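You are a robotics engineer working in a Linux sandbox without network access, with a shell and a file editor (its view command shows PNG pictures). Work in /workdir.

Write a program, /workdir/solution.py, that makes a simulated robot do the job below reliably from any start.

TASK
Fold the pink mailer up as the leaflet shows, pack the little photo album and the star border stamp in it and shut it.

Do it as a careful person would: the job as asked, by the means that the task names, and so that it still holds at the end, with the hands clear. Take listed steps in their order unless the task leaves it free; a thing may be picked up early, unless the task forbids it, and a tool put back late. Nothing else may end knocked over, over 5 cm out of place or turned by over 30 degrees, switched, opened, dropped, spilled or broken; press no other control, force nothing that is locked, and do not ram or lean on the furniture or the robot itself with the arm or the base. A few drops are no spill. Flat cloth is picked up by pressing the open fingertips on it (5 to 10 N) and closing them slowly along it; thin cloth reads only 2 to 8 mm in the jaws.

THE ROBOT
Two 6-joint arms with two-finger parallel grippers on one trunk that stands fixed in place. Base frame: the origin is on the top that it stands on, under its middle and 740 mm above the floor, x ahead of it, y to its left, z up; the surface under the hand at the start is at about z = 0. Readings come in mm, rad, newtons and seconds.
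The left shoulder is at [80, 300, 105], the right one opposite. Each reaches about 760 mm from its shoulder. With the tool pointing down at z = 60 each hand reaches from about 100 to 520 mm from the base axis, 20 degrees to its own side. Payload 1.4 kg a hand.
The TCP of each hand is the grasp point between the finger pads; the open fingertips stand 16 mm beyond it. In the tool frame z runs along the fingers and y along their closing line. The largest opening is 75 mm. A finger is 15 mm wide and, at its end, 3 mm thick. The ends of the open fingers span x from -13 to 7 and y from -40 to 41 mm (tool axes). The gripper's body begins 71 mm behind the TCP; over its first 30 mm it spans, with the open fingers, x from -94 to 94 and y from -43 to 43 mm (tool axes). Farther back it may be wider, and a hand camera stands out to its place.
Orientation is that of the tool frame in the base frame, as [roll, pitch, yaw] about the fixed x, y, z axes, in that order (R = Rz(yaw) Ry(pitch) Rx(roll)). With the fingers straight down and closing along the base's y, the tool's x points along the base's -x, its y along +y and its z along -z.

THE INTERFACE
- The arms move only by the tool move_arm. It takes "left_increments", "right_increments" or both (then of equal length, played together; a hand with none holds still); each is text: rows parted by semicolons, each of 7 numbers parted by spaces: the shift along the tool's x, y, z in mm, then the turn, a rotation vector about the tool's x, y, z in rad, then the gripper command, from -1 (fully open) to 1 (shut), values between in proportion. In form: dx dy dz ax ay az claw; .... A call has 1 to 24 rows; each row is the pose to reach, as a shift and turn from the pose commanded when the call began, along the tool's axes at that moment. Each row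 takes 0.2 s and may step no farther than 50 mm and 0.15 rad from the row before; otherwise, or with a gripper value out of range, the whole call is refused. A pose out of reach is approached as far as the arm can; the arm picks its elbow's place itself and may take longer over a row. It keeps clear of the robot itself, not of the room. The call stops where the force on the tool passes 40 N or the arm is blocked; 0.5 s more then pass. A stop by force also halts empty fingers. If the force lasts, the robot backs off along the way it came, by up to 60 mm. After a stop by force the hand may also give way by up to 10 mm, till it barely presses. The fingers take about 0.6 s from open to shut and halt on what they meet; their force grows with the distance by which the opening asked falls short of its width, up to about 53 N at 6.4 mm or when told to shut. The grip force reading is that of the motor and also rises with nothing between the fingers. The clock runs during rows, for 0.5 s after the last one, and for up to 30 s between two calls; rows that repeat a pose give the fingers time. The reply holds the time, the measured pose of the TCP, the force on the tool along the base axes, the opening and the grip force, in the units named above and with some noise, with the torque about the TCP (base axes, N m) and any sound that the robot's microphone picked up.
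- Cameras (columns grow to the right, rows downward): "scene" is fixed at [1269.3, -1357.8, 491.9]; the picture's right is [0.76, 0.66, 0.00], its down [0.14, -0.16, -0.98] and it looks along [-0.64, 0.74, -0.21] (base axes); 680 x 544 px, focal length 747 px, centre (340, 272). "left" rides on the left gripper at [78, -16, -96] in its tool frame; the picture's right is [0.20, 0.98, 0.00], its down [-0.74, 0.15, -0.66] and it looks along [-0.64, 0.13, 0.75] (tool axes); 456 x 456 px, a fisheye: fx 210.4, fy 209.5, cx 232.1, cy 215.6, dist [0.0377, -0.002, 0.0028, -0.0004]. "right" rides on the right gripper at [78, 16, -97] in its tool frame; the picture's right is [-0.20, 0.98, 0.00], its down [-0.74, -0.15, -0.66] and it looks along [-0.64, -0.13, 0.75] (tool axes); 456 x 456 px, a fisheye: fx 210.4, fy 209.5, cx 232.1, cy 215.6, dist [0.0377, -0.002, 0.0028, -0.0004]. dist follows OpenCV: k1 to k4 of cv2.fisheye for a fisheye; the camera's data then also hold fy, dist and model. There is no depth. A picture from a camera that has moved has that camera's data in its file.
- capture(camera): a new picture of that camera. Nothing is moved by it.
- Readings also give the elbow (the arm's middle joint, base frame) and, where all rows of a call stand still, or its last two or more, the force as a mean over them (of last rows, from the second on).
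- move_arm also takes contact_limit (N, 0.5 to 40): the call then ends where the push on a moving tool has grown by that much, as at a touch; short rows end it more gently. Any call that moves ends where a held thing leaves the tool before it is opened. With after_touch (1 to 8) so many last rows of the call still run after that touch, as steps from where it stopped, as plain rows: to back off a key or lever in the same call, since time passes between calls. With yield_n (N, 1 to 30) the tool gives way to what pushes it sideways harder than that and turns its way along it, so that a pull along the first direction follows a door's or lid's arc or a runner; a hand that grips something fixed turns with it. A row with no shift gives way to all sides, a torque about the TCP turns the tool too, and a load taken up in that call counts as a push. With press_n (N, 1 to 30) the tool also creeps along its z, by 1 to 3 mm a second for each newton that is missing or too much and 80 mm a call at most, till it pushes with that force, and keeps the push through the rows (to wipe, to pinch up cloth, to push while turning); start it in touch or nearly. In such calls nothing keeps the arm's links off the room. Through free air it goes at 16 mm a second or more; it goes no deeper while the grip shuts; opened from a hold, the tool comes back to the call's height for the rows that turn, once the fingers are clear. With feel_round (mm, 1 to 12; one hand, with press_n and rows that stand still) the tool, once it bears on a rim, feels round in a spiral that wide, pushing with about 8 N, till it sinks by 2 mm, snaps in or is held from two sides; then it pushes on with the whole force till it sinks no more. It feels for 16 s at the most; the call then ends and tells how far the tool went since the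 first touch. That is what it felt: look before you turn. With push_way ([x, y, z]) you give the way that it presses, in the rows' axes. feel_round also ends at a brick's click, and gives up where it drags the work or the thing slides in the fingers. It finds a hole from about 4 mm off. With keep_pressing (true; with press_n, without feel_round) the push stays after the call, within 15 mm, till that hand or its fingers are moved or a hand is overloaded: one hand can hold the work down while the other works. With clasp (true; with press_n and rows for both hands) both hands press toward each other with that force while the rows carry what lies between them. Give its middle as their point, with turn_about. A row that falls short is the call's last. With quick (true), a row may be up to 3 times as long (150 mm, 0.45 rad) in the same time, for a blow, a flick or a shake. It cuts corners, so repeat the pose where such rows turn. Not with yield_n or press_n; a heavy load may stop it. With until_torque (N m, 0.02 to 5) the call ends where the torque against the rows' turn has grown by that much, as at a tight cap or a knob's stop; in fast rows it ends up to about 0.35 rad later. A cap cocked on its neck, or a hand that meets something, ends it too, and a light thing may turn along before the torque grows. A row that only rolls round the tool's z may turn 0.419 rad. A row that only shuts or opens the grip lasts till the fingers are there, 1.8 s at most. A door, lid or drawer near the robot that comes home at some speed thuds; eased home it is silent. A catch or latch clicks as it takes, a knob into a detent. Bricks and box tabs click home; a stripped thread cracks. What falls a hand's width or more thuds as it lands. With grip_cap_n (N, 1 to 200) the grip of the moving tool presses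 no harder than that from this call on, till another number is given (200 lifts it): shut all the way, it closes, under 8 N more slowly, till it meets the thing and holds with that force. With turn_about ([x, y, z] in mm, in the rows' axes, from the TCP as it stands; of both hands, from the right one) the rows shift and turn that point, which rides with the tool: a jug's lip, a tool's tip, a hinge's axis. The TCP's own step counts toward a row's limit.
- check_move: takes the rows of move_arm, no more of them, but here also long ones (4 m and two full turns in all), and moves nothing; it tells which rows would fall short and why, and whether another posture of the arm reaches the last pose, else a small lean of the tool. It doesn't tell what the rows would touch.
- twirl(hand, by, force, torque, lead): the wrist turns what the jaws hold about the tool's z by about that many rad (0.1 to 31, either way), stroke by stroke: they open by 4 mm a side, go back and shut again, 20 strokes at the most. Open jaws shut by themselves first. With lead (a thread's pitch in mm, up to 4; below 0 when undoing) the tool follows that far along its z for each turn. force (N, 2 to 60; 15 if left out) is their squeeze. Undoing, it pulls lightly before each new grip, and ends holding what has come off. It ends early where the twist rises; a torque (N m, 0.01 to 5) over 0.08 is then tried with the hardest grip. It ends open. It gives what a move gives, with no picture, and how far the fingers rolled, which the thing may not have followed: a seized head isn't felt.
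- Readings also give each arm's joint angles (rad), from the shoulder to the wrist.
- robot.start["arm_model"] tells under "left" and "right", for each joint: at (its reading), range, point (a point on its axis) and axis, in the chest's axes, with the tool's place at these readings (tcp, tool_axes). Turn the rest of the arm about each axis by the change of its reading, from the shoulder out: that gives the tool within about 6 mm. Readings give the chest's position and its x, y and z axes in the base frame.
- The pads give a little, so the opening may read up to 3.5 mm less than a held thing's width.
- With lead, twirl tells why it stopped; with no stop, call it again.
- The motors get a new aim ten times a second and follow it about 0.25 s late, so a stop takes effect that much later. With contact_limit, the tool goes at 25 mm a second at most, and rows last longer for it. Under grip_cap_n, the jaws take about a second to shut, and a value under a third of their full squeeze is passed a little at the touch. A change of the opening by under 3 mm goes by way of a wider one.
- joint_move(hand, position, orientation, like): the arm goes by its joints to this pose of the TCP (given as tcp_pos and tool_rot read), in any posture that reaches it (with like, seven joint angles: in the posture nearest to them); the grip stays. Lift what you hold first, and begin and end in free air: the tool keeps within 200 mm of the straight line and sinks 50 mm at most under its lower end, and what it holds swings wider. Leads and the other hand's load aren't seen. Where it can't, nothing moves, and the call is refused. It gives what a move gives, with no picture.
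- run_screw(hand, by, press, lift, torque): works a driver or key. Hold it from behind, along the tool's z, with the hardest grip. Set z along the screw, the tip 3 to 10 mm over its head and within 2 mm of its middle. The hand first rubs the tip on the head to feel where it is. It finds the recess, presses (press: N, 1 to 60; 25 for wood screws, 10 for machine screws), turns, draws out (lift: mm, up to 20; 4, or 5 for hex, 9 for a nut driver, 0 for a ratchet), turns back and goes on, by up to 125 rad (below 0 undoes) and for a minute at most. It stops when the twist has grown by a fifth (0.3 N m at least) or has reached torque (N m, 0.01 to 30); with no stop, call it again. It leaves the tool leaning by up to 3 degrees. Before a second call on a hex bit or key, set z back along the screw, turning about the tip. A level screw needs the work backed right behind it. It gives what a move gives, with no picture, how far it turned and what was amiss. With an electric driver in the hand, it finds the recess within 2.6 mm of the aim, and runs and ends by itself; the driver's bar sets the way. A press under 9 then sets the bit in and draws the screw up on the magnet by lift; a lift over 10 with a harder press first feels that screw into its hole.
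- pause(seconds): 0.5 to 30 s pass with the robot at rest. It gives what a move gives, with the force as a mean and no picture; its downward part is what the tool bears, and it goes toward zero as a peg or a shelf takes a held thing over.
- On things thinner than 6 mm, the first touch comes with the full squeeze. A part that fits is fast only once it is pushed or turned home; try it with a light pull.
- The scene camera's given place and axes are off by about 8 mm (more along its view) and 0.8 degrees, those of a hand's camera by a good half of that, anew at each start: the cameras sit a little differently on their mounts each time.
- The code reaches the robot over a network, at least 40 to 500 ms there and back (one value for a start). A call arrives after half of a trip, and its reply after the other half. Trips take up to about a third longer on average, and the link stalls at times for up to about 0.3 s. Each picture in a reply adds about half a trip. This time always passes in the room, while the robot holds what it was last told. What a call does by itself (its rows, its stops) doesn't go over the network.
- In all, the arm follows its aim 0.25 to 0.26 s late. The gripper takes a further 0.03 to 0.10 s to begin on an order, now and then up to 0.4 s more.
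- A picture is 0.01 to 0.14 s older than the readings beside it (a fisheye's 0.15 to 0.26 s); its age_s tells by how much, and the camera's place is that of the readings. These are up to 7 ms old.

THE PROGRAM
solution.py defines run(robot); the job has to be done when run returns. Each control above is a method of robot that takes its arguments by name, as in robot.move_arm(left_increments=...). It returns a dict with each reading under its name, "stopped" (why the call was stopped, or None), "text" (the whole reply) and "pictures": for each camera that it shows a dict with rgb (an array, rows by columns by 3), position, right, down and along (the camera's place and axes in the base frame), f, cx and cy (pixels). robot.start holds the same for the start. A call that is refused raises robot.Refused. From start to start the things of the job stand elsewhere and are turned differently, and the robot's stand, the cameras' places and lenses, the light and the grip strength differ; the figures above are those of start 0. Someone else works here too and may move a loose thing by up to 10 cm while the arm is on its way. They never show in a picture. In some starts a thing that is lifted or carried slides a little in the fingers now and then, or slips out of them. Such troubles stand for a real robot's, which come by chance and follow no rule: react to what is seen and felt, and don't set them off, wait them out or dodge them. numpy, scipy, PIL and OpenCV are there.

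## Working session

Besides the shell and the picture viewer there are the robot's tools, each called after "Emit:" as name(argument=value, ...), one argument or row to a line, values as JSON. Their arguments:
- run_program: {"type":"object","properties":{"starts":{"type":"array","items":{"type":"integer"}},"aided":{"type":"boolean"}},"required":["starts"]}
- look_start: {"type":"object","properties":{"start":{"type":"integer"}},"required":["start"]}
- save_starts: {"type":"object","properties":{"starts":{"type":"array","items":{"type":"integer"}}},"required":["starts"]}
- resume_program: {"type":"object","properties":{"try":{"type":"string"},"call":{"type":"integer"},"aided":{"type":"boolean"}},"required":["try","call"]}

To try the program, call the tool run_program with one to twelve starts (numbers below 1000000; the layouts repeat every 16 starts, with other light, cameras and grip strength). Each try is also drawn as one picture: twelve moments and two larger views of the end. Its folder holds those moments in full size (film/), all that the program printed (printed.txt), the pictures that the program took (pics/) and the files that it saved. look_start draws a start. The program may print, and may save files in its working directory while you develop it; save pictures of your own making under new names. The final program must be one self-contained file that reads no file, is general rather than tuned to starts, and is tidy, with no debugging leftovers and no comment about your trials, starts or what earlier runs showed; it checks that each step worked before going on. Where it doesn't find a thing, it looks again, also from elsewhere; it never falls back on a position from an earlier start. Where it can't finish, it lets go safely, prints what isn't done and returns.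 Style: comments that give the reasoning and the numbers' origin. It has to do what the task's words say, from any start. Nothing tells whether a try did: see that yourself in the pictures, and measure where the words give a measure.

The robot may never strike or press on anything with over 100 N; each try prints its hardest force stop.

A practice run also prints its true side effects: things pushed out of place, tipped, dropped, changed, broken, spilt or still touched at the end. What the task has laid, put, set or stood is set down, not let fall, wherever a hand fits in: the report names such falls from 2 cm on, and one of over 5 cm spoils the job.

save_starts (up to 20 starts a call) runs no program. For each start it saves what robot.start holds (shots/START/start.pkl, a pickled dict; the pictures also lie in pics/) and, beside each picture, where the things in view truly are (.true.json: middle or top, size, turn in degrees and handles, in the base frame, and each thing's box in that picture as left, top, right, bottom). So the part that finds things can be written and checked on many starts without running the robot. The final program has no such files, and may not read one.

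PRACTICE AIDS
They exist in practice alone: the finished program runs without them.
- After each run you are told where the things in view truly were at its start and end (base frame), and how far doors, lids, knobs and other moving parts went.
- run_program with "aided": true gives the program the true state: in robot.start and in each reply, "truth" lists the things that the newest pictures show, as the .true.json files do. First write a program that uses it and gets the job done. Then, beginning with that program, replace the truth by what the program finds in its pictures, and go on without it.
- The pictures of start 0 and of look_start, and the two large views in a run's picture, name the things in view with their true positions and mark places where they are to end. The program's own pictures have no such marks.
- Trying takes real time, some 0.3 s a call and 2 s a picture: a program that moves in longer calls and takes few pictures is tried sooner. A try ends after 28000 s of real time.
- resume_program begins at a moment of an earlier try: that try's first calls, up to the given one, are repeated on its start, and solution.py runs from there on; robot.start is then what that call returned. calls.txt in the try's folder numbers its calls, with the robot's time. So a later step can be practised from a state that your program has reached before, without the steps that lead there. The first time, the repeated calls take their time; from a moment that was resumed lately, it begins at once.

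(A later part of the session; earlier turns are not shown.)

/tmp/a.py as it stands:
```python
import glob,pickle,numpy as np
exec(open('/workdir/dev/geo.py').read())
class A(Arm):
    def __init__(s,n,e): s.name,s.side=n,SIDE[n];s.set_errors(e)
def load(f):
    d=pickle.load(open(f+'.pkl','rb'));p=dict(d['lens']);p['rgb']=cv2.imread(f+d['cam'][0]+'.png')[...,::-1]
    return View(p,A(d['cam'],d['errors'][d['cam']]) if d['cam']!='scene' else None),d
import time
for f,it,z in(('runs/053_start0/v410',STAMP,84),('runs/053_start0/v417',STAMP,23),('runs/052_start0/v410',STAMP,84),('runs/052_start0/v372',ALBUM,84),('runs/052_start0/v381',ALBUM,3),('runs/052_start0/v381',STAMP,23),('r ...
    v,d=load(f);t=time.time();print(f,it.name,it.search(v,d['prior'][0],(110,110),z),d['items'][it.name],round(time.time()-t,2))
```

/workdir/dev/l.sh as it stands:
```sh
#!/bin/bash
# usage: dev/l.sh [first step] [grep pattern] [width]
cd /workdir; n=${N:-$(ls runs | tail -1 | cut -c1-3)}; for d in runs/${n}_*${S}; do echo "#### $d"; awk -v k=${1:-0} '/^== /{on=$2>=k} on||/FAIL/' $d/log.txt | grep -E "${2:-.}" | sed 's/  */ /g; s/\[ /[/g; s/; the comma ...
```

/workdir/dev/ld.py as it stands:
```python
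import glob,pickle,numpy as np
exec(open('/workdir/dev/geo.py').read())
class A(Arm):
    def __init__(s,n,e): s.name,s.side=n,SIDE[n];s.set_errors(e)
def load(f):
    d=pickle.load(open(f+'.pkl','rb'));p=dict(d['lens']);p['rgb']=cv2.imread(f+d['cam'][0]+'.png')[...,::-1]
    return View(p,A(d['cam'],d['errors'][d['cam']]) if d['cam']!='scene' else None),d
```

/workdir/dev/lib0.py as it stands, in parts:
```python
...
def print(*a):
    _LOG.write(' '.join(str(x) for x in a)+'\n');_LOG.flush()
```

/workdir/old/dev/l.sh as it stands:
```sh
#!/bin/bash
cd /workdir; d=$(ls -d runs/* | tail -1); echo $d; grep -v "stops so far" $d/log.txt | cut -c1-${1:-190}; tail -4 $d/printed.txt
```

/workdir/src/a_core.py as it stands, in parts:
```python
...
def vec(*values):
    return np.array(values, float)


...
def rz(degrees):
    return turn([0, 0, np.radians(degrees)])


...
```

Emit:
run_program(
  starts=[17,19,20,23,24,28,30,31],
  aided=true,
)

```text
start 17: the program ran to its end; ended at 1010 s after 519 calls; force stops 0; side effects: none; picture: runs/056_start17/film.png
truly, at the start (base frame, mm): pink mailer middle [255.0, -159.0, 2.0], turned 79.0 degrees; little photo album middle [223.0, -599.0, 10.0], turned 69.0 degrees; pink mailer inside top [251.0, -158.0, 3.0], turned 79.0 degrees; star border stamp middle [173.0, 73.0, 11.0], turned 14.0 degrees; pink mailer left front ear middle [318.0, -284.0, 2.0], turned to -0.0 degrees (shut 90.0, open 0.0); pink mailer front wall middle [341.0, -176.0, 2.0], turned to 0.0 degrees (shut 90.0, open 0.0); pink mailer left outer wall middle [231.0, -276.0, 2.0], turned to -0.0 degrees (shut 90.0, open 0.0); pink mailer left wall top middle [224.0, -310.0, 2.0], turned to 0.0 degrees (shut 90.0,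 open 0.0); pink mailer left inner wall middle [218.0, -344.0, 2.0], turned to 0.0 degrees (shut 90.0, open 0.0); pink mailer right front ear middle [362.0, -68.0, 2.0], turned to -0.0 degrees (shut 90.0, open 0.0); pink mailer left back ear middle [148.0, -249.0, 2.0], turned to 0.0 degrees (shut 90.0, open 0.0); pink mailer back wall middle [169.0, -141.0, 2.0], turned to -0.0 degrees (shut 90.0, open 0.0); pink mailer right outer wall middle [279.0, -41.0, 2.0], turned to -0.0 degrees (shut 90.0, open 0.0); pink mailer right inner wall middle [292.0, 27.0, 2.0], turned to 0.0 degrees (shut 90.0, open 0.0); pink mailer right wall top middle [286.0, -7.0, 2.0], turned to 0.0 degrees (shut 90.0, open 0.0); pink mailer right back ear middle [192.0, -34.0, 2.0], turned to 0.0 degrees (shut 90.0, open 0.0)
truly, at the end (base frame, mm): pink mailer middle [288.0, 3.0, 2.0], turned 91.0 degrees; little photo album middle [285.0, 5.0, 13.0], turned -89.0 degrees; star border stamp middle [285.0, 4.0, 34.0], turned -88.0 degrees; pink mailer right lid wing middle [225.0, 102.0, 120.0], turned to 1.4 degrees (shut 90.0, open 0.0); pink mailer left lid wing middle [251.0, -73.0, 120.0], turned to 95.2 degrees (shut 90.0, open 0.0); pink mailer right wall top middle [287.0, 88.0, 65.0], turned to 89.8 degrees (shut 90.0, open 0.0); pink mailer left wall top middle [290.0, -82.0, 65.0], turned to 89.7 degrees (shut 90.0, open 0.0); pink mailer right outer wall middle [286.0, 92.0, 33.0], turned to 89.5 degrees (shut 90.0, open 0.0); pink mailer left outer wall middle [290.0, -85.0, 33.0], turned to 89.5 degrees (shut 90.0, open 0.0); pink mailer right inner wall middle [287.0, 84.0, 34.0], turned to 89.6 degrees (shut 90.0, open 0.0); pink mailer left back ear middle [257.0,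 -83.0, 33.0], turned to 89.5 degrees (shut 90.0, open 0.0); pink mailer left inner wall middle [290.0, -78.0, 34.0], turned to 89.7 degrees (shut 90.0, open 0.0); pink mailer lid middle [227.0, 2.0, 119.0], turned to 1.1 degrees (shut 90.0, open 0.0); pink mailer tuck flap middle [223.0, 2.0, 202.0], turned to -1.4 degrees (shut 90.0, open 0.0); pink mailer back wall middle [230.0, 2.0, 33.0], turned to 86.9 degrees (shut 90.0, open 0.0); pink mailer front wall middle [346.0, 4.0, 33.0], turned to 87.6 degrees (shut 90.0, open 0.0)
truly, parts that move: pink mailer left front ear turns from 90 (shut) to 0 (open) degrees: -0 at the start, -0 to 148.8 on the way, 89.5 at the end; pink mailer front wall turns from 90 (shut) to 0 (open) degrees: 0 at the start, -4 to 108.2 on the way, 87.6 at the end; pink mailer left outer wall turns from 90 (shut) to 0 (open) degrees: -0 at the start, -1.8 to 90.4 on the way, 89.5 at the end; pink mailer left wall top turns from 90 (shut) to 0 (open) degrees: 0 at the start, -0.1 to 99.2 on the way, 89.7 at the end; pink mailer left inner wall turns from 90 (shut) to 0 (open) degrees: 0 at the start, 0 to 106.5 on the way, 89.7 at the end; pink mailer right front ear turns from 90 (shut) to 0 (open) degrees: -0 at the start, -0 to 147.9 on the way, 89.5 at the end; pink mailer left back ear turns from 90 (shut) to 0 (open) degrees: 0 at the start, -30.6 to 148.3 on the way, 89.5 at the end; pink mailer back wall turns from 90 (shut) to 0 (open) degrees: -0 at the start, -0 to 148.8 on the way, 86.9 at the end
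Trouble: the stamp isn't between the fingers.
Trouble: the left arm was stopped: stopped in row 9 (left hand): the arm was blocked (forearm on something outside); the commanded pose is now the measured one.
Trouble: the left arm was stopped: stopped in row 9 (left hand): the arm was blocked (forearm on something outside); the commanded pose is now the measured one.
Trouble: the left arm was stopped: stopped in row 9 (left hand): the arm was blocked (forearm on something outside); the commanded pose is now the measured one.
Trouble: the left arm was stopped: stopped in row 9 (left hand): the arm was blocked (forearm on something outside); the commanded pose is now the measured one.
Trouble: the left arm was stopped: stopped in row 9 (left hand): the arm was blocked (forearm on something outside); the commanded pose is now the measured one.

start 19: the program ran to its end; ended at 900 s after 481 calls; force stops 0; side effects: none; picture: runs/056_start19/film.png
truly, at the start (base frame, mm): pink mailer middle [232.0, 129.0, 2.0], turned 123.0 degrees; little photo album middle [251.0, -261.0, 10.0], turned 31.0 degrees; pink mailer inside top [228.0, 126.0, 3.0], turned 123.0 degrees; star border stamp middle [209.0, 427.0, 11.0], turned 45.0 degrees; pink mailer right inner wall middle [130.0, 288.0, 2.0], turned to 0.0 degrees (shut 90.0, open 0.0); pink mailer left inner wall middle [334.0, -31.0, 2.0], turned to 0.0 degrees (shut 90.0, open 0.0); pink mailer right front ear middle [245.0, 268.0, 2.0], turned to -0.0 degrees (shut 90.0, open 0.0); pink mailer right wall top middle [148.0, 259.0, 2.0], turned to 0.0 degrees (shut 90.0, open 0.0); pink mailer right outer wall middle [167.0, 230.0, 2.0], turned to -0.0 degrees (shut 90.0, open 0.0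); pink mailer left wall top middle [315.0, -2.0, 2.0], turned to 0.0 degrees (shut 90.0, open 0.0); pink mailer left back ear middle [218.0, -11.0, 2.0], turned to 0.0 degrees (shut 90.0, open 0.0); pink mailer left outer wall middle [296.0, 28.0, 2.0], turned to -0.0 degrees (shut 90.0, open 0.0); pink mailer left lid wing middle [139.0, -50.0, 2.0], turned to 0.0 degrees (shut 90.0, open 0.0); pink mailer right back ear middle [99.0, 174.0, 2.0], turned to 0.0 degrees (shut 90.0, open 0.0); pink mailer front wall middle [306.0, 176.0, 2.0], turned to 0.0 degrees (shut 90.0, open 0.0); pink mailer left front ear middle [364.0, 83.0, 2.0], turned to -0.0 degrees (shut 90.0, open 0.0)
truly, at the end (base frame, mm): pink mailer middle [267.0, 6.0, 2.0], turned 75.0 degrees; little photo album middle [262.0, -5.0, 13.0], turned 75.0 degrees; star border stamp middle [265.0, 7.0, 34.0], turned -105.0 degrees; pink mailer right wall top middle [289.0, 89.0, 64.0], turned to 93.4 degrees (shut 90.0, open 0.0); pink mailer left wall top middle [244.0, -76.0, 65.0], turned to 90.2 degrees (shut 90.0, open 0.0); pink mailer right outer wall middle [290.0, 92.0, 33.0], turned to 89.6 degrees (shut 90.0, open 0.0); pink mailer right lid wing middle [288.0, 79.0, 43.0], turned to 94.4 degrees (shut 90.0, open 0.0); pink mailer right inner wall middle [288.0, 85.0, 33.0], turned to 85.9 degrees (shut 90.0, open 0.0); pink mailer left outer wall middle [244.0, -79.0, 33.0], turned to 89.6 degrees (shut 90.0, open 0.0); pink mailer left lid wing middle [248.0, -67.0, 43.0], turned to 92.8 degrees (shut 90.0, open 0.0); pink mailer left inner wall middle [245.0, -72.0, 34.0], turned to 89.1 degrees (shut 90.0, open 0.0); pink mailer tuck flap middle [319.0, -8.0, 40.0], turned to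 92.4 degrees (shut 90.0, open 0.0); pink mailer lid middle [267.0, 6.0, 66.0], turned to 86.8 degrees (shut 90.0, open 0.0); pink mailer front wall middle [323.0, -9.0, 33.0], turned to 87.3 degrees (shut 90.0, open 0.0); pink mailer back wall middle [213.0, 21.0, 33.0], turned to 91.2 degrees (shut 90.0, open 0.0)
truly, parts that move: pink mailer right inner wall turns from 90 (shut) to 0 (open) degrees: 0 at the start, 0 to 110.5 on the way, 85.9 at the end; pink mailer left inner wall turns from 90 (shut) to 0 (open) degrees: 0 at the start, 0 to 110.5 on the way, 89.1 at the end; pink mailer right front ear turns from 90 (shut) to 0 (open) degrees: -0 at the start, -0 to 150.1 on the way, 89.5 at the end; pink mailer right wall top turns from 90 (shut) to 0 (open) degrees: 0 at the start, -0.4 to 99.3 on the way, 93.4 at the end; pink mailer right outer wall turns from 90 (shut) to 0 (open) degrees: -0 at the start, -0 to 90.4 on the way, 89.6 at the end; pink mailer left wall top turns from 90 (shut) to 0 (open) degrees: 0 at the start, 0 to 96.8 on the way, 90.2 at the end; pink mailer left back ear turns from 90 (shut) to 0 (open) degrees: 0 at the start, -33.5 to 149.3 on the way, 89.5 at the end; pink mailer left outer wall turns from 90 (shut) to 0 (open) degrees: -0 at the start, -1.8 to 90.4 on the way, 89.6 at the end

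start 20: the program ran to its end; ended at 1081 s after 515 calls; force stops 0; side effects: none; picture: runs/056_start20/film.png
truly, at the start (base frame, mm): pink mailer middle [256.0, 240.0, 2.0], turned 93.0 degrees; little photo album middle [266.0, -198.0, 10.0], turned 48.0 degrees; pink mailer inside top [252.0, 240.0, 3.0], turned 93.0 degrees; star border stamp middle [156.0, 486.0, 11.0], turned 178.0 degrees; pink mailer front wall middle [343.0, 245.0, 2.0], turned to 0.0 degrees (shut 90.0, open 0.0); pink mailer right front ear middle [336.0, 355.0, 2.0], turned to -0.0 degrees (shut 90.0, open 0.0); pink mailer right outer wall middle [248.0, 360.0, 2.0], turned to -0.0 degrees (shut 90.0, open 0.0); pink mailer left front ear middle [349.0, 135.0, 2.0], turned to -0.0 degrees (shut 90.0, open 0.0); pink mailer right wall top middle [246.0, 394.0, 2.0], turned to 0.0 degrees (shut 90.0, open 0.0); pink mailer right inner wall middle [244.0, 429.0, 2.0], turned to 0.0 degrees (shut 90.0, open 0.0); pink mailer left outer wall middle [263.0, 120.0, 2.0], turned to -0.0 degrees (shut 90.0, open 0.0); pink mailer back wall middle [168.0, 235.0, 2.0], turned to -0.0 degrees (shut 90.0, open 0.0); pink mailer right back ear middle [163.0, 344.0, 2.0], turned to 0.0 degrees (shut 90.0, open 0.0); pink mailer left wall top middle [265.0, 85.0, 2.0], turned to 0.0 degrees (shut 90.0, open 0.0); pink mailer left inner wall middle [267.0, 51.0, 2.0], turned to 0.0 degrees (shut 90.0, open 0.0); pink mailer left back ear middle [176.0, 125.0, 2.0], turned to 0.0 degrees (shut 90.0, open 0.0)
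truly, at the end (base frame, mm): pink mailer middle [257.0, 0.0, 2.0], turned 73.0 degrees; little photo album middle [257.0, 3.0, 13.0], turned 73.0 degrees; star border stamp middle [255.0, -1.0, 34.0], turned 73.0 degrees; pink mailer right wall top middle [281.0, 82.0, 65.0], turned to 86.3 degrees (shut 90.0, open 0.0); pink mailer left wall top middle [232.0, -82.0, 65.0], turned to 88.0 degrees (shut 90.0, open 0.0); pink mailer right outer wall middle [282.0, 85.0, 33.0], turned to 89.6 degrees (shut 90.0, open 0.0); pink mailer right lid wing middle [280.0, 71.0, 46.0], turned to 94.4 degrees (shut 90.0, open 0.0); pink mailer left outer wall middle [231.0, -85.0, 33.0], turned to 89.6 degrees (shut 90.0, open 0.0); pink mailer left lid wing middle [237.0, -73.0, 46.0], turned to 94.2 degrees (shut 90.0, open 0.0); pink mailer left inner wall middle [233.0, -78.0, 34.0], turned to 91.4 degrees (shut 90.0, open 0.0); pink mailer lid middle [256.0, 0.0, 69.0], turned to 83.7 degrees (shut 90.0, open 0.0); pink mailer tuck flap middle [308.0, -16.0, 46.0], turned to 95.0 degrees (shut 90.0, open 0.0); pink mailer front wall middle [312.0, -17.0, 33.0], turned to 88.1 degrees (shut 90.0, open 0.0); pink mailer back wall middle [203.0, 16.0, 33.0], turned to 91.2 degrees (shut 90.0, open 0.0)
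truly, parts that move: pink mailer front wall turns from 90 (shut) to 0 (open) degrees: 0 at the start, -5.5 to 107.4 on the way, 88.1 at the end; pink mailer right front ear turns from 90 (shut) to 0 (open) degrees: -0 at the start, -0 to 150.1 on the way, 89.5 at the end; pink mailer right outer wall turns from 90 (shut) to 0 (open) degrees: -0 at the start, -0 to 90.4 on the way, 89.6 at the end; pink mailer left front ear turns from 90 (shut) to 0 (open) degrees: -0 at the start, -0 to 145.6 on the way, 89.5 at the end; pink mailer right wall top turns from 90 (shut) to 0 (open) degrees: 0 at the start, -0.3 to 99.1 on the way, 86.3 at the end; pink mailer right inner wall turns from 90 (shut) to 0 (open) degrees: 0 at the start, 0 to 111.1 on the way, 93.1 at the end; pink mailer left outer wall turns from 90 (shut) to 0 (open) degrees: -0 at the start, -1.5 to 90.4 on the way, 89.6 at the end; pink mailer back wall turns from 90 (shut) to 0 (open) degrees: -0 at the start, -0.2 to 148.4 on the way, 91.2 at the end

start 23: the program ran to its end; ended at 890 s after 499 calls; force stops 0; side effects: none; picture: runs/056_start23/film.png
truly, at the start (base frame, mm): pink mailer middle [187.0, 49.0, 2.0], turned 111.0 degrees; little photo album middle [185.0, -390.0, 10.0], turned -99.0 degrees; pink mailer inside top [183.0, 47.0, 3.0], turned 111.0 degrees; star border stamp middle [189.0, 399.0, 11.0], turned -89.0 degrees; pink mailer right inner wall middle [118.0, 225.0, 2.0], turned to 0.0 degrees (shut 90.0, open 0.0); pink mailer left inner wall middle [256.0, -127.0, 2.0], turned to 0.0 degrees (shut 90.0, open 0.0); pink mailer right front ear middle [227.0, 183.0, 2.0], turned to -0.0 degrees (shut 90.0, open 0.0); pink mailer right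 wall top middle [130.0, 193.0, 2.0], turned to 0.0 degrees (shut 90.0, open 0.0); pink mailer left wall top middle [243.0, -95.0, 2.0], turned to 0.0 degrees (shut 90.0, open 0.0); pink mailer right outer wall middle [143.0, 161.0, 2.0], turned to -0.0 degrees (shut 90.0, open 0.0); pink mailer left outer wall middle [231.0, -63.0, 2.0], turned to -0.0 degrees (shut 90.0, open 0.0); pink mailer left back ear middle [146.0, -85.0, 2.0], turned to 0.0 degrees (shut 90.0, open 0.0); pink mailer left lid wing middle [61.0, -108.0, 2.0], turned to 0.0 degrees (shut 90.0, open 0.0); pink mailer right back ear middle [66.0, 120.0, 2.0], turned to 0.0 degrees (shut 90.0, open 0.0); pink mailer left front ear middle [308.0, -22.0, 2.0], turned to -0.0 degrees (shut 90.0, open 0.0); pink mailer front wall middle [268.0, 81.0, 2.0], turned to 0.0 degrees (shut 90.0, open 0.0)
truly, at the end (base frame, mm): pink mailer middle [272.0, 2.0, 2.0], turned 75.0 degrees; little photo album middle [271.0, 0.0, 13.0], turned -105.0 degrees; star border stamp middle [274.0, 0.0, 34.0], turned 75.0 degrees; pink mailer right wall top middle [294.0, 84.0, 65.0], turned to 89.9 degrees (shut 90.0, open 0.0); pink mailer left wall top middle [250.0, -80.0, 65.0], turned to 84.8 degrees (shut 90.0, open 0.0); pink mailer left front ear middle [281.0, -89.0, 33.0], turned to 89.5 degrees (shut 90.0, open 0.0); pink mailer right outer wall middle [295.0, 87.0, 33.0], turned to 89.6 degrees (shut 90.0, open 0.0); pink mailer right lid wing middle [293.0, 75.0, 43.0], turned to 92.1 degrees (shut 90.0, open 0.0); pink mailer left outer wall middle [249.0, -84.0, 33.0], turned to 89.6 degrees (shut 90.0, open 0.0); pink mailer left lid wing middle [253.0, -71.0, 43.0], turned to 94.4 degrees (shut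 90.0, open 0.0); pink mailer left inner wall middle [251.0, -77.0, 34.0], turned to 94.5 degrees (shut 90.0, open 0.0); pink mailer tuck flap middle [324.0, -12.0, 39.0], turned to 92.0 degrees (shut 90.0, open 0.0); pink mailer lid middle [272.0, 2.0, 66.0], turned to 87.3 degrees (shut 90.0, open 0.0); pink mailer front wall middle [328.0, -13.0, 33.0], turned to 87.7 degrees (shut 90.0, open 0.0); pink mailer back wall middle [218.0, 17.0, 33.0], turned to 91.2 degrees (shut 90.0, open 0.0)
truly, parts that move: pink mailer right inner wall turns from 90 (shut) to 0 (open) degrees: 0 at the start, 0 to 110.8 on the way, 89.5 at the end; pink mailer left inner wall turns from 90 (shut) to 0 (open) degrees: 0 at the start, 0 to 108.2 on the way, 94.5 at the end; pink mailer right front ear turns from 90 (shut) to 0 (open) degrees: -0 at the start, -0 to 153.2 on the way, 89.5 at the end; pink mailer right wall top turns from 90 (shut) to 0 (open) degrees: 0 at the start, -0.3 to 93.5 on the way, 89.9 at the end; pink mailer left wall top turns from 90 (shut) to 0 (open) degrees: 0 at the start, 0 to 99 on the way, 84.8 at the end; pink mailer right outer wall turns from 90 (shut) to 0 (open) degrees: -0 at the start, -0.1 to 90.4 on the way, 89.6 at the end; pink mailer left outer wall turns from 90 (shut) to 0 (open) degrees: -0 at the start, -1.6 to 90.4 on the way, 89.6 at the end; pink mailer left back ear turns from 90 (shut) to 0 (open) degrees: 0 at the start, -38 to 148.3 on the way, 89.5 at the end
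Trouble: the hand can't get at it.
Trouble: the stamp isn't between the fingers.

start 24: the program ran to its end; ended at 1216 s after 555 calls; force stops 0; side effects: none; picture: runs/056_start24/film.png
truly, at the start (base frame, mm): pink mailer middle [295.0, -117.0, 2.0], turned 69.0 degrees; little photo album middle [102.0, -598.0, 10.0], turned -101.0 degrees; pink mailer inside top [291.0, -115.0, 3.0], turned 69.0 degrees; star border stamp middle [251.0, 150.0, 11.0], turned -120.0 degrees; pink mailer left front ear middle [336.0, -251.0, 2.0], turned to -0.0 degrees (shut 90.0, open 0.0); pink mailer front wall middle [377.0, -149.0, 2.0], turned to 0.0 degrees (shut 90.0, open 0.0); pink mailer left outer wall middle [251.0, -228.0, 2.0], turned to -0.0 degrees (shut 90.0, open 0.0); pink mailer left wall top middle [238.0, -261.0, 2.0], turned to 0.0 degrees (shut 90.0, open 0.0); pink mailer left inner wall middle [226.0, -293.0, 2.0], turned to 0.0 degrees (shut 90.0, open 0.0); pink mailer right inner wall middle [364.0, 59.0, 2.0], turned to 0.0 degrees (shut 90.0, open 0.0); pink mailer left back ear middle [174.0, -187.0, 2.0], turned to 0.0 degrees (shut 90.0, open 0.0); pink mailer right front ear middle [416.0, -46.0, 2.0], turned to -0.0 degrees (shut 90.0, open 0.0); pink mailer right wall top middle [352.0, 27.0, 2.0], turned to 0.0 degrees (shut 90.0, open 0.0); pink mailer back wall middle [213.0, -85.0, 2.0], turned to -0.0 degrees (shut 90.0, open 0.0); pink mailer right outer wall middle [339.0, -5.0, 2.0], turned to -0.0 degrees (shut 90.0, open 0.0); pink mailer right back ear middle [255.0, 17.0, 2.0], turned to 0.0 degrees (shut 90.0, open 0.0)
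truly, at the end (base frame, mm): little photo album middle [280.0, 2.0, 13.0], turned 71.0 degrees; star border stamp middle [278.0, -1.0, 34.0], turned -107.0 degrees; pink mailer left wall top middle [255.0, -81.0, 65.0], turned to 82.0 degrees (shut 90.0, open 0.0); pink mailer right wall top middle [307.0, 81.0, 65.0], turned to 88.7 degrees (shut 90.0, open 0.0); pink mailer left lid wing middle [263.0, -73.0, 59.0], turned to 95.2 degrees (shut 90.0, open 0.0); pink mailer right lid wing middle [308.0, 71.0, 59.0], turned to 93.7 degrees (shut 90.0, open 0.0); pink mailer left outer wall middle [254.0, -84.0, 33.0], turned to 89.6 degrees (shut 90.0, open 0.0); pink mailer right outer wall middle [308.0, 84.0, 33.0], turned to 89.6 degrees (shut 90.0, open 0.0); pink mailer tuck flap middle [331.0, -16.0, 69.0], turned to 101.0 degrees (shut 90.0, open 0.0); pink mailer lid middle [279.0, 1.0, 81.0], turned to 71.7 degrees (shut 90.0, open 0.0); pink mailer front wall middle [337.0, -17.0, 33.0], turned to 86.8 degrees (shut 90.0, open 0.0); pink mailer back wall middle [228.0, 17.0, 33.0], turned to 91.2 degrees (shut 90.0, open 0.0)
truly, parts that move: pink mailer left front ear turns from 90 (shut) to 0 (open) degrees: -0 at the start, -0 to 150.8 on the way, 89.5 at the end; pink mailer front wall turns from 90 (shut) to 0 (open) degrees: 0 at the start, -4.6 to 107.7 on the way, 86.8 at the end; pink mailer left outer wall turns from 90 (shut) to 0 (open) degrees: -0 at the start, -1.4 to 90.4 on the way, 89.6 at the end; pink mailer left wall top turns from 90 (shut) to 0 (open) degrees: 0 at the start, 0 to 96.1 on the way, 82 at the end; pink mailer left inner wall turns from 90 (shut) to 0 (open) degrees: 0 at the start, 0 to 111.2 on the way, 97.3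 at the end; pink mailer right inner wall turns from 90 (shut) to 0 (open) degrees: 0 at the start, 0 to 107.7 on the way, 90.6 at the end; pink mailer left back ear turns from 90 (shut) to 0 (open) degrees: 0 at the start, -44.6 to 151 on the way, 89.5 at the end; pink mailer right front ear turns from 90 (shut) to 0 (open) degrees: -0 at the start, -0 to 147.6 on the way, 89.5 at the end
Trouble: the hand can't get at it.
Trouble: the lid isn't shut.
Trouble: the lid isn't shut.
Trouble: the lid isn't shut.
Trouble: the lid isn't shut.
Trouble: the lid isn't shut.

start 28: the program ran to its end; ended at 1271 s after 621 calls; force stops 0; side effects: none; picture: runs/056_start28/film.png
truly, at the start (base frame, mm): pink mailer middle [187.0, 78.0, 2.0], turned 82.0 degrees; little photo album middle [278.0, -270.0, 10.0], turned 125.0 degrees; pink mailer inside top [183.0, 79.0, 3.0], turned 82.0 degrees; star border stamp middle [216.0, 357.0, 11.0], turned -156.0 degrees; pink mailer right front ear middle [288.0, 175.0, 2.0], turned to -0.0 degrees (shut 90.0, open 0.0); pink mailer right inner wall middle [213.0, 265.0, 2.0], turned to 0.0 degrees (shut 90.0, open 0.0); pink mailer right wall top middle [208.0, 232.0, 2.0], turned to 0.0 degrees (shut 90.0, open 0.0); pink mailer right outer wall middle [204.0, 197.0, 2.0], turned to -0.0 degrees (shut 90.0, open 0.0); pink mailer front wall middle [274.0, 66.0, 2.0], turned to 0.0 degrees (shut 90.0, open 0.0); pink mailer left front ear middle [258.0, -43.0, 2.0], turned to -0.0 degrees (shut 90.0, open 0.0); pink mailer right back ear middle [116.0, 199.0, 2.0], turned to 0.0 degrees (shut 90.0, open 0.0); pink mailer left inner wall middle [162.0, -109.0, 2.0], turned to 0.0 degrees (shut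 90.0, open 0.0); pink mailer left wall top middle [166.0, -75.0, 2.0], turned to 0.0 degrees (shut 90.0, open 0.0); pink mailer left outer wall middle [171.0, -41.0, 2.0], turned to -0.0 degrees (shut 90.0, open 0.0); pink mailer back wall middle [100.0, 90.0, 2.0], turned to -0.0 degrees (shut 90.0, open 0.0); pink mailer right lid wing middle [28.0, 201.0, 2.0], turned to 0.0 degrees (shut 90.0, open 0.0)
truly, at the end (base frame, mm): pink mailer right wall top middle [331.0, 86.0, 65.0], turned to 89.0 degrees (shut 90.0, open 0.0); pink mailer left wall top middle [281.0, -77.0, 65.0], turned to 85.1 degrees (shut 90.0, open 0.0); pink mailer right outer wall middle [332.0, 89.0, 33.0], turned to 89.6 degrees (shut 90.0, open 0.0); pink mailer right lid wing middle [328.0, 77.0, 41.0], turned to 94.4 degrees (shut 90.0, open 0.0); pink mailer left outer wall middle [280.0, -80.0, 33.0], turned to 89.6 degrees (shut 90.0, open 0.0); pink mailer lid middle [306.0, 5.0, 64.0], turned to 89.6 degrees (shut 90.0, open 0.0); pink mailer tuck flap middle [357.0, -11.0, 35.0], turned to 89.9 degrees (shut 90.0, open 0.0); pink mailer front wall middle [361.0, -12.0, 33.0], turned to 87.2 degrees (shut 90.0, open 0.0)
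truly, parts that move: pink mailer right front ear turns from 90 (shut) to 0 (open) degrees: -0 at the start, -0 to 145.1 on the way, 89.5 at the end; pink mailer right inner wall turns from 90 (shut) to 0 (open) degrees: 0 at the start, 0 to 111.4 on the way, 90.4 at the end; pink mailer right wall top turns from 90 (shut) to 0 (open) degrees: 0 at the start, -0.3 to 98.5 on the way, 89 at the end; pink mailer right outer wall turns from 90 (shut) to 0 (open) degrees: -0 at the start, -0.1 to 90.4 on the way, 89.6 at the end; pink mailer front wall turns from 90 (shut) to 0 (open) degrees: 0 at the start, -4.9 to 109 on the way, 87.2 at the end; pink mailer left front ear turns from 90 (shut) to 0 (open) degrees: -0 at the start, -0 to 150.3 on the way, 89.5 at the end; pink mailer right back ear turns from 90 (shut) to 0 (open) degrees: 0 at the start, -38.1 to 150.4 on the way, 89.5 at the end; pink mailer left inner wall turns from 90 (shut) to 0 (open) degrees: 0 at the start, 0 to 105.3 on the way, 94.3 at the end
Trouble: the album isn't between the fingers.
Trouble: the album doesn't lie in the middle of the mailer.
Trouble: the lid isn't shut.
Trouble: the lid isn't shut.
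Trouble: the lid isn't shut.
Trouble: the lid isn't shut.

start 30: the program ran to its end; ended at 887 s after 476 calls; force stops 0; side effects: none; picture: runs/056_start30/film.png
truly, at the start (base frame, mm): pink mailer middle [237.0, 231.0, 2.0], turned 73.0 degrees; little photo album middle [293.0, -120.0, 10.0], turned 34.0 degrees; pink mailer inside top [233.0, 232.0, 3.0], turned 73.0 degrees; star border stamp middle [158.0, 500.0, 11.0], turned 0.0 degrees; pink mailer right front ear middle [353.0, 310.0, 2.0], turned to -0.0 degrees (shut 90.0, open 0.0); pink mailer front wall middle [321.0, 204.0, 2.0], turned to 0.0 degrees (shut 90.0, open 0.0); pink mailer right outer wall middle [273.0, 345.0, 2.0], turned to -0.0 degrees (shut 90.0, open 0.0); pink mailer right wall top middle [283.0, 378.0, 2.0], turned to 0.0 degrees (shut 90.0, open 0.0); pink mailer right inner wall middle [294.0, 411.0, 2.0], turned to 0.0 degrees (shut 90.0, open 0.0); pink mailer right back ear middle [187.0, 361.0, 2.0], turned to 0.0 degrees (shut 90.0, open 0.0); pink mailer left front ear middle [287.0, 100.0, 2.0], turned to -0.0 degrees (shut 90.0, open 0.0); pink mailer back wall middle [153.0, 257.0, 2.0], turned to -0.0 degrees (shut 90.0, open 0.0); pink mailer left outer wall middle [201.0, 116.0, 2.0], turned to -0.0 degrees (shut 90.0, open 0.0); pink mailer left wall top middle [191.0, 83.0, 2.0], turned to 0.0 degrees (shut 90.0, open 0.0); pink mailer lid middle [71.0, 283.0, 2.0], turned to -0.0 degrees (shut 90.0, open 0.0); pink mailer left inner wall middle [180.0, 50.0, 2.0], turned to 0.0 degrees (shut 90.0, open 0.0)
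truly, at the end (base frame, mm): pink mailer middle [274.0, -1.0, 2.0], turned 72.0 degrees; little photo album middle [273.0, 1.0, 13.0], turned 73.0 degrees; star border stamp middle [271.0, -2.0, 34.0], turned -108.0 degrees; pink mailer right wall top middle [300.0, 80.0, 65.0], turned to 88.3 degrees (shut 90.0, open 0.0); pink mailer left wall top middle [248.0, -82.0, 65.0], turned to 89.3 degrees (shut 90.0, open 0.0); pink mailer left front ear middle [280.0, -92.0, 33.0], turned to 89.5 degrees (shut 90.0, open 0.0); pink mailer right outer wall middle [301.0, 83.0, 33.0], turned to 89.6 degrees (shut 90.0, open 0.0); pink mailer left outer wall middle [247.0, -85.0, 33.0], turned to 89.6 degrees (shut 90.0, open 0.0); pink mailer right inner wall middle [299.0, 76.0, 34.0], turned to 91.1 degrees (shut 90.0, open 0.0); pink mailer left lid wing middle [251.0, -73.0, 41.0], turned to 92.8 degrees (shut 90.0, open 0.0); pink mailer right lid wing middle [297.0, 71.0, 41.0], turned to 93.9 degrees (shut 90.0, open 0.0); pink mailer left inner wall middle [249.0, -79.0, 34.0], turned to 90.1 degrees (shut 90.0, open 0.0); pink mailer tuck flap middle [326.0, -18.0, 37.0], turned to 90.7 degrees (shut 90.0, open 0.0); pink mailer front wall middle [330.0, -19.0, 33.0], turned to 86.6 degrees (shut 90.0, open 0.0); pink mailer lid middle [274.0, -1.0, 65.0], turned to 88.7 degrees (shut 90.0, open 0.0); pink mailer back wall middle [221.0, 16.0, 33.0], turned to 91.2 degrees (shut 90.0, open 0.0)
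truly, parts that move: pink mailer right front ear turns from 90 (shut) to 0 (open) degrees: -0 at the start, -0 to 146.4 on the way, 89.5 at the end; pink mailer front wall turns from 90 (shut) to 0 (open) degrees: 0 at the start, -5.9 to 107.6 on the way, 86.6 at the end; pink mailer right outer wall turns from 90 (shut) to 0 (open) degrees: -0 at the start, -0.1 to 90.4 on the way, 89.6 at the end; pink mailer right wall top turns from 90 (shut) to 0 (open) degrees: 0 at the start, -0.3 to 98.4 on the way, 88.3 at the end; pink mailer right inner wall turns from 90 (shut) to 0 (open) degrees: 0 at the start, 0 to 112 on the way, 91.1 at the end; pink mailer right back ear turns from 90 (shut) to 0 (open) degrees: 0 at the start, -42.3 to 149.3 on the way, 89.5 at the end; pink mailer left front ear turns from 90 (shut) to 0 (open) degrees: -0 at the start, -0 to 149.8 on the way, 89.5 at the end; pink mailer back wall turns from 90 (shut) to 0 (open) degrees: -0 at the start, -0 to 151.6 on the way, 91.2 at the end

start 31: the program ran to its end; ended at 1130 s after 599 calls; force stops 0; side effects: none; picture: runs/056_start31/film.png
truly, at the start (base frame, mm): pink mailer middle [238.0, 141.0, 2.0], turned 73.0 degrees; little photo album middle [134.0, -119.0, 10.0], turned 152.0 degrees; star border stamp middle [252.0, 544.0, 11.0], turned 62.0 degrees; pink mailer right front ear middle [353.0, 221.0, 2.0], turned to -0.0 degrees (shut 90.0, open 0.0); pink mailer right inner wall middle [293.0, 322.0, 2.0], turned to 0.0 degrees (shut 90.0, open 0.0); pink mailer right wall top middle [283.0, 289.0, 2.0], turned to 0.0 degrees (shut 90.0, open 0.0); pink mailer right outer wall middle [273.0, 256.0, 2.0], turned to -0.0 degrees (shut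 90.0, open 0.0); pink mailer front wall middle [322.0, 115.0, 2.0], turned to 0.0 degrees (shut 90.0, open 0.0); pink mailer back wall middle [154.0, 166.0, 2.0], turned to -0.0 degrees (shut 90.0, open 0.0); pink mailer right lid wing middle [100.0, 287.0, 2.0], turned to 0.0 degrees (shut 90.0, open 0.0); pink mailer left front ear middle [290.0, 10.0, 2.0], turned to -0.0 degrees (shut 90.0, open 0.0); pink mailer left outer wall middle [204.0, 26.0, 2.0], turned to -0.0 degrees (shut 90.0, open 0.0); pink mailer left inner wall middle [184.0, -41.0, 2.0], turned to 0.0 degrees (shut 90.0, open 0.0); pink mailer lid middle [71.0, 191.0, 2.0], turned to -0.0 degrees (shut 90.0, open 0.0); pink mailer left wall top middle [194.0, -8.0, 2.0], turned to 0.0 degrees (shut 90.0, open 0.0); pink mailer left back ear middle [124.0, 60.0, 2.0], turned to 0.0 degrees (shut 90.0, open 0.0)
truly, at the end (base frame, mm): pink mailer middle [271.0, -8.0, 2.0], turned 73.0 degrees; star border stamp middle [266.0, -7.0, 34.0], turned -107.0 degrees; pink mailer right wall top middle [295.0, 74.0, 65.0], turned to 87.4 degrees (shut 90.0, open 0.0); pink mailer left wall top middle [246.0, -90.0, 65.0], turned to 88.2 degrees (shut 90.0, open 0.0); pink mailer right lid wing middle [296.0, 63.0, 58.0], turned to 94.5 degrees (shut 90.0, open 0.0); pink mailer right outer wall middle [296.0, 77.0, 33.0], turned to 89.6 degrees (shut 90.0, open 0.0); pink mailer left lid wing middle [253.0, -82.0, 58.0], turned to 94.1 degrees (shut 90.0, open 0.0); pink mailer left outer wall middle [245.0, -93.0, 33.0], turned to 89.6 degrees (shut 90.0, open 0.0); pink mailer tuck flap middle [321.0, -23.0, 68.0], turned to 101.2 degrees (shut 90.0, open 0.0); pink mailer lid middle [268.0, -7.0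, 80.0], turned to 72.4 degrees (shut 90.0, open 0.0); pink mailer front wall middle [326.0, -25.0, 33.0], turned to 87.5 degrees (shut 90.0, open 0.0); pink mailer back wall middle [217.0, 8.0, 33.0], turned to 91.2 degrees (shut 90.0, open 0.0)
truly, parts that move: pink mailer right front ear turns from 90 (shut) to 0 (open) degrees: -0 at the start, -0 to 154.7 on the way, 89.5 at the end; pink mailer right inner wall turns from 90 (shut) to 0 (open) degrees: 0 at the start, 0 to 111.5 on the way, 92 at the end; pink mailer right wall top turns from 90 (shut) to 0 (open) degrees: 0 at the start, -0.4 to 97.7 on the way, 87.4 at the end; pink mailer right outer wall turns from 90 (shut) to 0 (open) degrees: -0 at the start, -0.1 to 90.4 on the way, 89.6 at the end; pink mailer front wall turns from 90 (shut) to 0 (open) degrees: 0 at the start, -4.8 to 108 on the way, 87.5 at the end; pink mailer back wall turns from 90 (shut) to 0 (open) degrees: -0 at the start, -0.1 to 151.5 on the way, 91.2 at the end; pink mailer right lid wing turns from 90 (shut) to 0 (open) degrees: 0 at the start, 0 to 159.3 on the way, 94.5 at the end; pink mailer left front ear turns from 90 (shut) to 0 (open) degrees: -0 at the start, -0 to 149.7 on the way, 89.5 at the end
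Trouble: the album isn't between the fingers.
Trouble: the lid isn't shut.
Trouble: the lid isn't shut.
Trouble: the lid isn't shut.
Trouble: the lid isn't shut.
Trouble: the lid isn't shut.
```

```bash
cd /workdir; dev/l.sh 0 'FAIL|END|end |REFUS' 160 | grep -v Trouble
```

```text
#### runs/056_start17
 [339] right hand would fall short: row 11 (row 11: joint 4 at its end (1 is at the shoulder); short by 22.0 mm and 3.735 rad; another posture of the arm reache
 [340] right hand would fall short: row 12 (row 12: joint 4, 6 at its end (1 is at the shoulder); short by 20.0 mm and 3.526 rad; another posture of the arm rea
 [341] right hand would fall short: row 11 (row 11: joint 4 at its end (1 is at the shoulder); short by 27.0 mm and 4.503 rad; another posture of the arm reache
FAIL Failed('the left arm was stopped: stopped in row 9 (left hand): the arm was blocked (forearm on something outside)
[519] end [288 3 1] B=87 F=88 w-=95
#### runs/056_start19
[481] END t=900 [267 6 -15] B=91 f=92 F=87 L=87 in+=86 w-=93 w+=94
#### runs/056_start20
[515] END t=1080 [257 0 -17] B=91 f=95 F=88 L=84 top+=86 w-=94 w+=94
#### runs/056_start23
 [319] right hand would fall short: row 13 (row 13: joint 4, 6 at its end (1 is at the shoulder); short by 9.0 mm and 3.281 rad; another posture of the arm reac
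 [352] left hand would fall short: row 12 (row 12: joint 4, 6 at its end (1 is at the shoulder); short by 10.0 mm and 3.403 rad; another posture of the arm reac
 [353] left hand would fall short: row 13, 14 (row 13: joint 4, 6 at its end (1 is at the shoulder); short by 9.0 mm and 3.386 rad; another posture of the arm r
 [354] left hand would fall short: row 11 (row 11: joint 4, 6 at its end (1 is at the shoulder); short by 9.0 mm and 3.421 rad; another posture of the arm reach
[499] END t=890 [272 2 -15] B=91 f=92 F=88 L=87 in-=94 top-=85 w-=94 w+=92
#### runs/056_start24
 [330] right hand would fall short: row 9 (row 9: joint 4 at its end (1 is at the shoulder); short by 38.0 mm and 4.067 rad; another posture of the arm reaches 
 [331] right hand would fall short: row 10 (row 10: joint 4, 6 at its end (1 is at the shoulder); short by 33.0 mm and 3.962 rad; another posture of the arm rea
FAIL Failed("the lid isn't shut") [('attempt', 1545), ('shut_lid', 1500)]
[555] end [281 0 -18] B=91 f=101 F=87 L=72 in-=97 top-=82 w-=95 w+=94
#### runs/056_start28
[621] END t=1271 [306 5 -17] B=91 f=90 F=87 L=90 in-=94 top-=85 w-=95 w+=94
#### runs/056_start30
[476] END t=887 [274 -1 -18] B=91 f=91 F=87 L=89 w-=93 w+=94
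#### runs/056_start31
FAIL Failed("the lid isn't shut") [('attempt', 1545), ('shut_lid', 1500)]
[599] end [271 -8 -17] B=91 f=101 F=88 L=72 w-=94 w+=94
```

```bash
cd /workdir && for s in 31 30 20; do S=t$s dev/l.sh 15 . 120 | grep -v Trouble | sed 's/ be-=.*//; s/shut_lid//' | head -22 | tail -18; done; S=t28 dev/l.sh 15 . 120 | grep -v Trouble | sed 's/shut_lid//' | tail -22 | head -20;  S=t17 dev/l.sh 14 . 120 | head -7
```

```text
[486] bend_flap r [-96 -13 165] F [1 -5 5] g2 [261 0 -16] B=84 f=109 F=88 L=-24
[488] bend_flap r [-98 -13 161] F [2 -5 4] g2 [261 0 -15] f=115 L=-26
[491] bend_flap r [0 53 210] F [-3 0 -0] g40 [263 -1 -14] f=66 L=2
[493] fit r [261.5 -0.3 -14.7] s 0.69 n 225 B=86 f=111 F=88 L=-1 | d [-1.4 0.5 -0.4] B=84 f=66 F=88 L=2
[495]  r [-39 -11 167] F [-0 -1 5] g48 [262 -1 -15] f=147 L=-7
[497]  r [-42 -12 151] F [1 -2 3] g34 [262 -1 -15] f=152 L=-9
[500]  r [21 -5 94] F [-3 2 -1] g36 [262 -1 -15] f=91 L=-2
[502]  r [37 -3 77] F [2 -2 0] g35 [262 -1 -15] 
[504]  r [48 -1 71] F [0 -1 -1] g40 [262 -1 -15] 
[506]  r [45 3 64] F [0 -1 1] g40 [262 -1 -15] 
[508]  r [26 61 129] F [-0 -1 -1] g40 [262 -1 -15] f=88
[512] fit r [263.1 -0.3 -15.1] s 0.73 n 269 B=90 f=93 F=88 L=-12 | d [1.1 0.6 0.1] B=84 f=88 F=88 L=-2
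[515] fit r [263.6 -0.5 -15.4] s 0.72 n 271 B=90 f=93 F=88 L=-12 | d [1.7 0.3 -0.1] B=84 f=88 F=88 L=-2
[517] fit l [262.7 -1.3 -15.7] s 0.79 n 248 B=90 F=88 | d [0.7 -0.5 -0.5] B=84 F=88
[521]  r [-69 -6 171] F [-1 -1 2] g56 [262 -1 -15] 
[523]  r [-60 -9 151] F [-0 -1 4] g34 [262 -1 -15] f=136 L=2
[526]  r [17 -9 101] F [-3 0 3] g36 [262 -1 -15] B=91 f=134 L=50
[528]  r [28 -8 86] F [1 -3 6] g35 [262 -1 -15] f=129 L=69
#### runs/056_start30
== 15  call 437 t=811
[440] fit r [302.9 -4.7 -0.9] s 0.60 n 271 B=89 f=-3 F=87 L=2 | d [1.6 -0.7 0.3] B=89 f=-1 F=87 L=1
[444] fit l [266.6 0.6 -18.2] s 0.80 n 257 B=89 F=87 | d [-0.8 1.5 -0 ] B=89 F=87
[448] bend_flap r [-91 -10 171] F [-2 -2 8] g2 [255 8 -18] tilt 15 B=89 f=98 F=87
[450] bend_flap r [-94 -10 168] F [-1 -1 10] g2 [256 7 -18] tilt 16 f=104
[453] bend_flap r [10 54 207] F [-3 1 0] g40 [268 2 -18] f=61 L=2
[455] fit r [269.1 2.4 -17.8] s 0.63 n 234 B=89 f=102 F=87 L=3 | d [0.7 0.4 0.4] B=89 f=61 F=87 L=2
[457]  r [-37 -7 163] F [-1 -2 3] g52 [268 2 -18] f=89 L=7
[459]  r [-36 -11 151] F [0 3 3] g34 [268 2 -18] f=126
[462]  r [18 -11 100] F [-0 1 3] g36 [272 1 -18] B=91 f=132 L=52
[464]  r [32 -8 84] F [2 -2 5] g36 [272 -1 -18] f=126 L=71
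[466]  r [43 -6 72] F [-1 -1 3] g40 [274 -2 -19] f=90 L=89
[468]  r [44 -5 69] F [-2 2 9] g40 [274 -2 -19] f=88 L=91
[470]  r [26 60 129] F [-0 0 -1] g40 [274 -2 -19] L=89
[474] fit r [276.3 -1.9 -19.2] s 0.80 n 183 B=90 f=66 F=87 L=91 | d [1.9 0.1 0 ] B=91 f=91 F=87 L=89
[476] END t=887 [274 -1 -18] B=91 f=91 F=87 L=89 w-=93 w+=94
{'album': (273.0, 1.0, 13.0, 73.0, 0), 'stamp': (271.0, -2.0, 34.0, -108.0, 0)}
#### runs/056_start20
== 15  call 476 t=993
[479] fit r [313.4 -3.4 -0.3] s 0.68 n 276 B=87 f=-3 F=89 L=-1 | d [1.6 0.1 0.2] B=87 f=-1 F=88 L=-1
[483] fit l [266.2 1 -17 ] s 0.79 n 265 B=87 F=89 | d [1.3 -0.5 -0.5] B=87 F=88
[487] bend_flap r [-95 -10 166] F [0 2 7] g2 [266 3 -17] B=84 f=108 F=88 L=-21
[489] bend_flap r [-97 -10 163] F [-2 -1 10] g2 [266 3 -17] f=114 L=-23
[492] bend_flap r [4 54 209] F [-2 1 -1] g40 [267 2 -17] B=86 f=66 L=2
[494] fit r [259.1 4.6 -9.2] s 0.61 n 200 B=87 f=110 F=89 L=1 | d [-7.7 3.1 7.4] B=86 f=66 F=88 L=2
[496]  r [-40 -8 163] F [-0 -0 2] g48 [267 2 -17] f=101 L=6
[498]  r [-39 -11 151] F [-0 1 2] g34 [267 2 -17] f=129 L=4
[501]  r [16 -7 99] F [1 -1 5] g34 [267 2 -17] B=91 f=138 L=47
[503]  r [28 -7 88] F [3 1 11] g37 [268 2 -16] f=136 L=65
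[505]  r [45 -7 72] F [-1 1 3] g41 [267 3 -17] f=89 L=90
[507]  r [46 -6 70] F [0 -0 9] g40 [267 3 -17] L=91
[509]  r [25 59 128] F [-0 0 -1] g41 [267 3 -17] f=95 L=84
[513] fit r [269.7 2.5 -16.9] s 0.85 n 175 B=90 f=74 F=89 L=86 | d [2.9 -0.1 -0.3] B=91 f=95 F=88 L=84
[515] END t=1080 [257 0 -17] B=91 f=95 F=88 L=84 top+=86 w-=94 w+=94
{'album': (257.0, 3.0, 13.0, 73.0, 0), 'stamp': (255.0, -1.0, 34.0, 73.0, 0)}
[567] fit l [306.7 2.3 -14.9] s 0.66 n 187 B=90 F=88 | d [3 1.2 1.2] B=91 F=87
[571]  r [40 -7 110] F [-0 -1 1] g40 [304 1 -16] 
[573]  r [45 -4 83] F [-5 10 27] g40 [304 1 -16] f=99 L=77
[575]  r [44 -2 80] F [-7 11 30] g40 [304 1 -16] w+=96
[577]  r [26 58 129] F [-1 0 -2] g40 [304 1 -16] f=102 L=69 w+=94
[581] fit r [307.1 1.4 -17.1] s 0.81 n 186 B=90 f=101 F=88 L=71 | d [3.3 0.3 -1 ] B=91 f=102 F=87 L=69
[584] fit r [306.5 1.8 -17.2] s 0.80 n 186 B=90 f=100 F=88 L=71 | d [2.7 0.6 -1.1] B=91 f=102 F=87 L=69
[586] fit l [307.4 3 -14.8] s 0.66 n 187 B=90 F=88 | d [3.7 1.9 1.3] B=91 F=87
[590]  r [38 -5 113] F [1 -1 1] g40 [304 1 -16] 
[592]  r [44 -3 83] F [-6 8 26] g40 [304 1 -16] f=99 L=77
[594]  r [43 -1 79] F [-5 10 31] g40 [304 1 -16] w+=96
[596]  r [27 61 129] F [2 -2 1] g40 [309 5 -16] f=102 L=71 w+=94
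[600] fit r [311.4 4.8 -17.4] s 0.81 n 186 B=90 f=100 F=88 L=74 | d [2.7 -0.4 -1.3] B=91 f=102 F=87 L=71
[603] fit r [310.9 5.5 -17.4] s 0.81 n 185 B=90 f=100 F=88 L=74 | d [2.2 0.3 -1.3] B=91 f=102 F=87 L=71
[605] fit l [312.1 7 -15 ] s 0.70 n 188 B=90 F=88 | d [3.4 1.8 1.1] B=91 F=87
[609]  r [42 -7 114] F [1 -2 0] g40 [309 5 -16] 
[611]  r [48 -4 73] F [-1 -1 3] g40 [309 5 -16] f=91 L=88
[613]  r [48 -3 68] F [0 -1 7] g40 [309 5 -16] f=88 L=91
[615]  r [25 61 131] F [0 -1 -1] g40 [309 5 -16] L=90
[619] fit r [311.2 4.9 -17.4] s 0.77 n 175 B=90 f=68 F=88 L=85 | d [2.5 -0.2 -1.3] B=91 f=90 F=87 L=90
#### runs/056_start17
== 14 fold_wing left call 451 t=883
[453] fit r [304.8 1.4 0.1] s 0.88 n 271 B=87 f=-0 F=88 L=-1 | d [1 0.5 -0.4] B=87 f=-0 F=88 L=-0
[457] fit l [301.6 -1.6 0.7] s 0.72 n 289 B=87 F=88 | d [0.8 -1.5 0.1] B=87 F=88
 [458] the left forearm leant on something, up to 105 N
 [458] hardest press of base, trunk or arm so far: 104 N
 [458] stopped in row 9 (left hand): the arm was blocked (forearm on something outside)
```

```bash
cd /workdir && cp dev/ld.py /tmp/a.py; cat >> /tmp/a.py <<'E'
np.set_printoptions(precision=0,suppress=True)
for r in (28,31,24,19):
    last=None;print('start',r)
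    for f in sorted(glob.glob(f'runs/056_start{r}/v*.pkl')):
        d=pickle.load(open(f,'rb'))
        if 'album' not in d['items'] or d['where'] is None: continue
        a=d['items']['album'];o=rz(-d['where'][2])@(vec(a[0],a[1],a[3])-d['where'])
        if abs(o[1])<60 and (last is None or a!=la and abs(o-last)[:2].max()>3): print(' ',f[-7:-4],[s for s in d['stack'] if s not in('call','picture','g','play','move')][:2],o,a[2],a[4],'tilt',d['tilt']);last=o
        la=a
E
python3 /tmp/a.py; S=t24 dev/l.sh 15 . 100 | sed 's/ be-=.*//; s/shut_lid//' | sed -n 8,18p; grep -A1 "stopped" runs/056_start17/log.txt | cut -c1-90 | head -8; grep "^cal" runs/056_start17/log.txt | cut -c1-70
```

```text
start 28
  389 ['seen_inside', 'pack'] [ -1.   4. -90.] 13.0 0 tilt 0
  394 ['seen_inside', 'pack'] [  0.  15. -89.] 13.0 0 tilt 0
  399 ['seen_inside', 'pack'] [ -0.   3. -89.] 13.0 0 tilt 0
  407 ['look', 'pack'] [  2.  14. -90.] 13.0 0 tilt 0
  594 ['shut_lid', 'attempt'] [  2.  11. -89.] 13.0 0 tilt 0
start 31
  412 ['seen_inside', 'pack'] [-4.  2. 90.] 13.0 0 tilt 0
start 24
  364 ['seen_inside', 'pack'] [-1.  2. 88.] 13.0 0 tilt 0
start 19
  375 ['seen_inside', 'pack'] [-3.  2. 91.] 13.0 0 tilt 0
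  380 ['seen_inside', 'pack'] [ -3. -12.  91.] 13.0 0 tilt 0
[445] fit r [263 3.3 -12.1] s 0.65 n 196 B=86 f=110 F=88 L=1 | d [-5.3 1.1 4.6] B=85 f=65 F=87 L=1
[447]  r [-36 -10 167] F [0 1 6] g49 [267 2 -18] B=84 f=147 L=-5
[449]  r [-39 -12 152] F [1 1 2] g33 [267 2 -18] f=151
[452]  r [20 -6 94] F [-3 1 0] g36 [267 2 -18] f=91 L=-2
[454]  r [37 -3 78] F [1 -2 -0] g34 [267 2 -18] 
[456]  r [48 -1 71] F [1 -0 1] g40 [267 2 -18] 
[458]  r [46 2 64] F [1 0 2] g40 [267 2 -18] 
[460]  r [25 59 129] F [-0 -1 -0] g40 [267 2 -18] f=81
[464] fit r [269 1.6 -18.5] s 0.51 n 272 B=90 f=102 F=88 L=-13 | d [1.7 -0.6 -0.8] B=84 f=81 F=87 L=
[467] fit r [268.3 2 -18.2] s 0.65 n 249 B=90 f=88 F=88 L=-12 | d [1 -0.3 -0.5] B=84 f=81 F=87 L=-2
[469] fit l [267.7 2.4 -18.6] s 0.70 n 243 B=90 F=88 | d [0.4 0.2 -0.9] B=84 F=87
   [395] stopped in row 2 (left hand): the held thing left the tool; the commanded pose is
[399] fit r [275.5   5.8   0.3] s 0.80 n 295 B=87 F=88 | d [ 0.7  2.9 -0.2] B=87 F=88
--
   [458] stopped in row 9 (left hand): the arm was blocked (forearm on something outside);
   [459] hardest press of base, trunk or arm so far: 104 N
--
   [471] stopped in row 9 (left hand): the arm was blocked (forearm on something outside);
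   [472] hardest press of base, trunk or arm so far: 108 N
cal [ 265.1 -161.1  -12.9] true [ 255. -159.  -11.] n 10 miss [3 4 6 1
cal [248.8 -13.1  -2.5] true [238. -11.  -2.] n 28 miss [2 2 5 2 2 2 2
```

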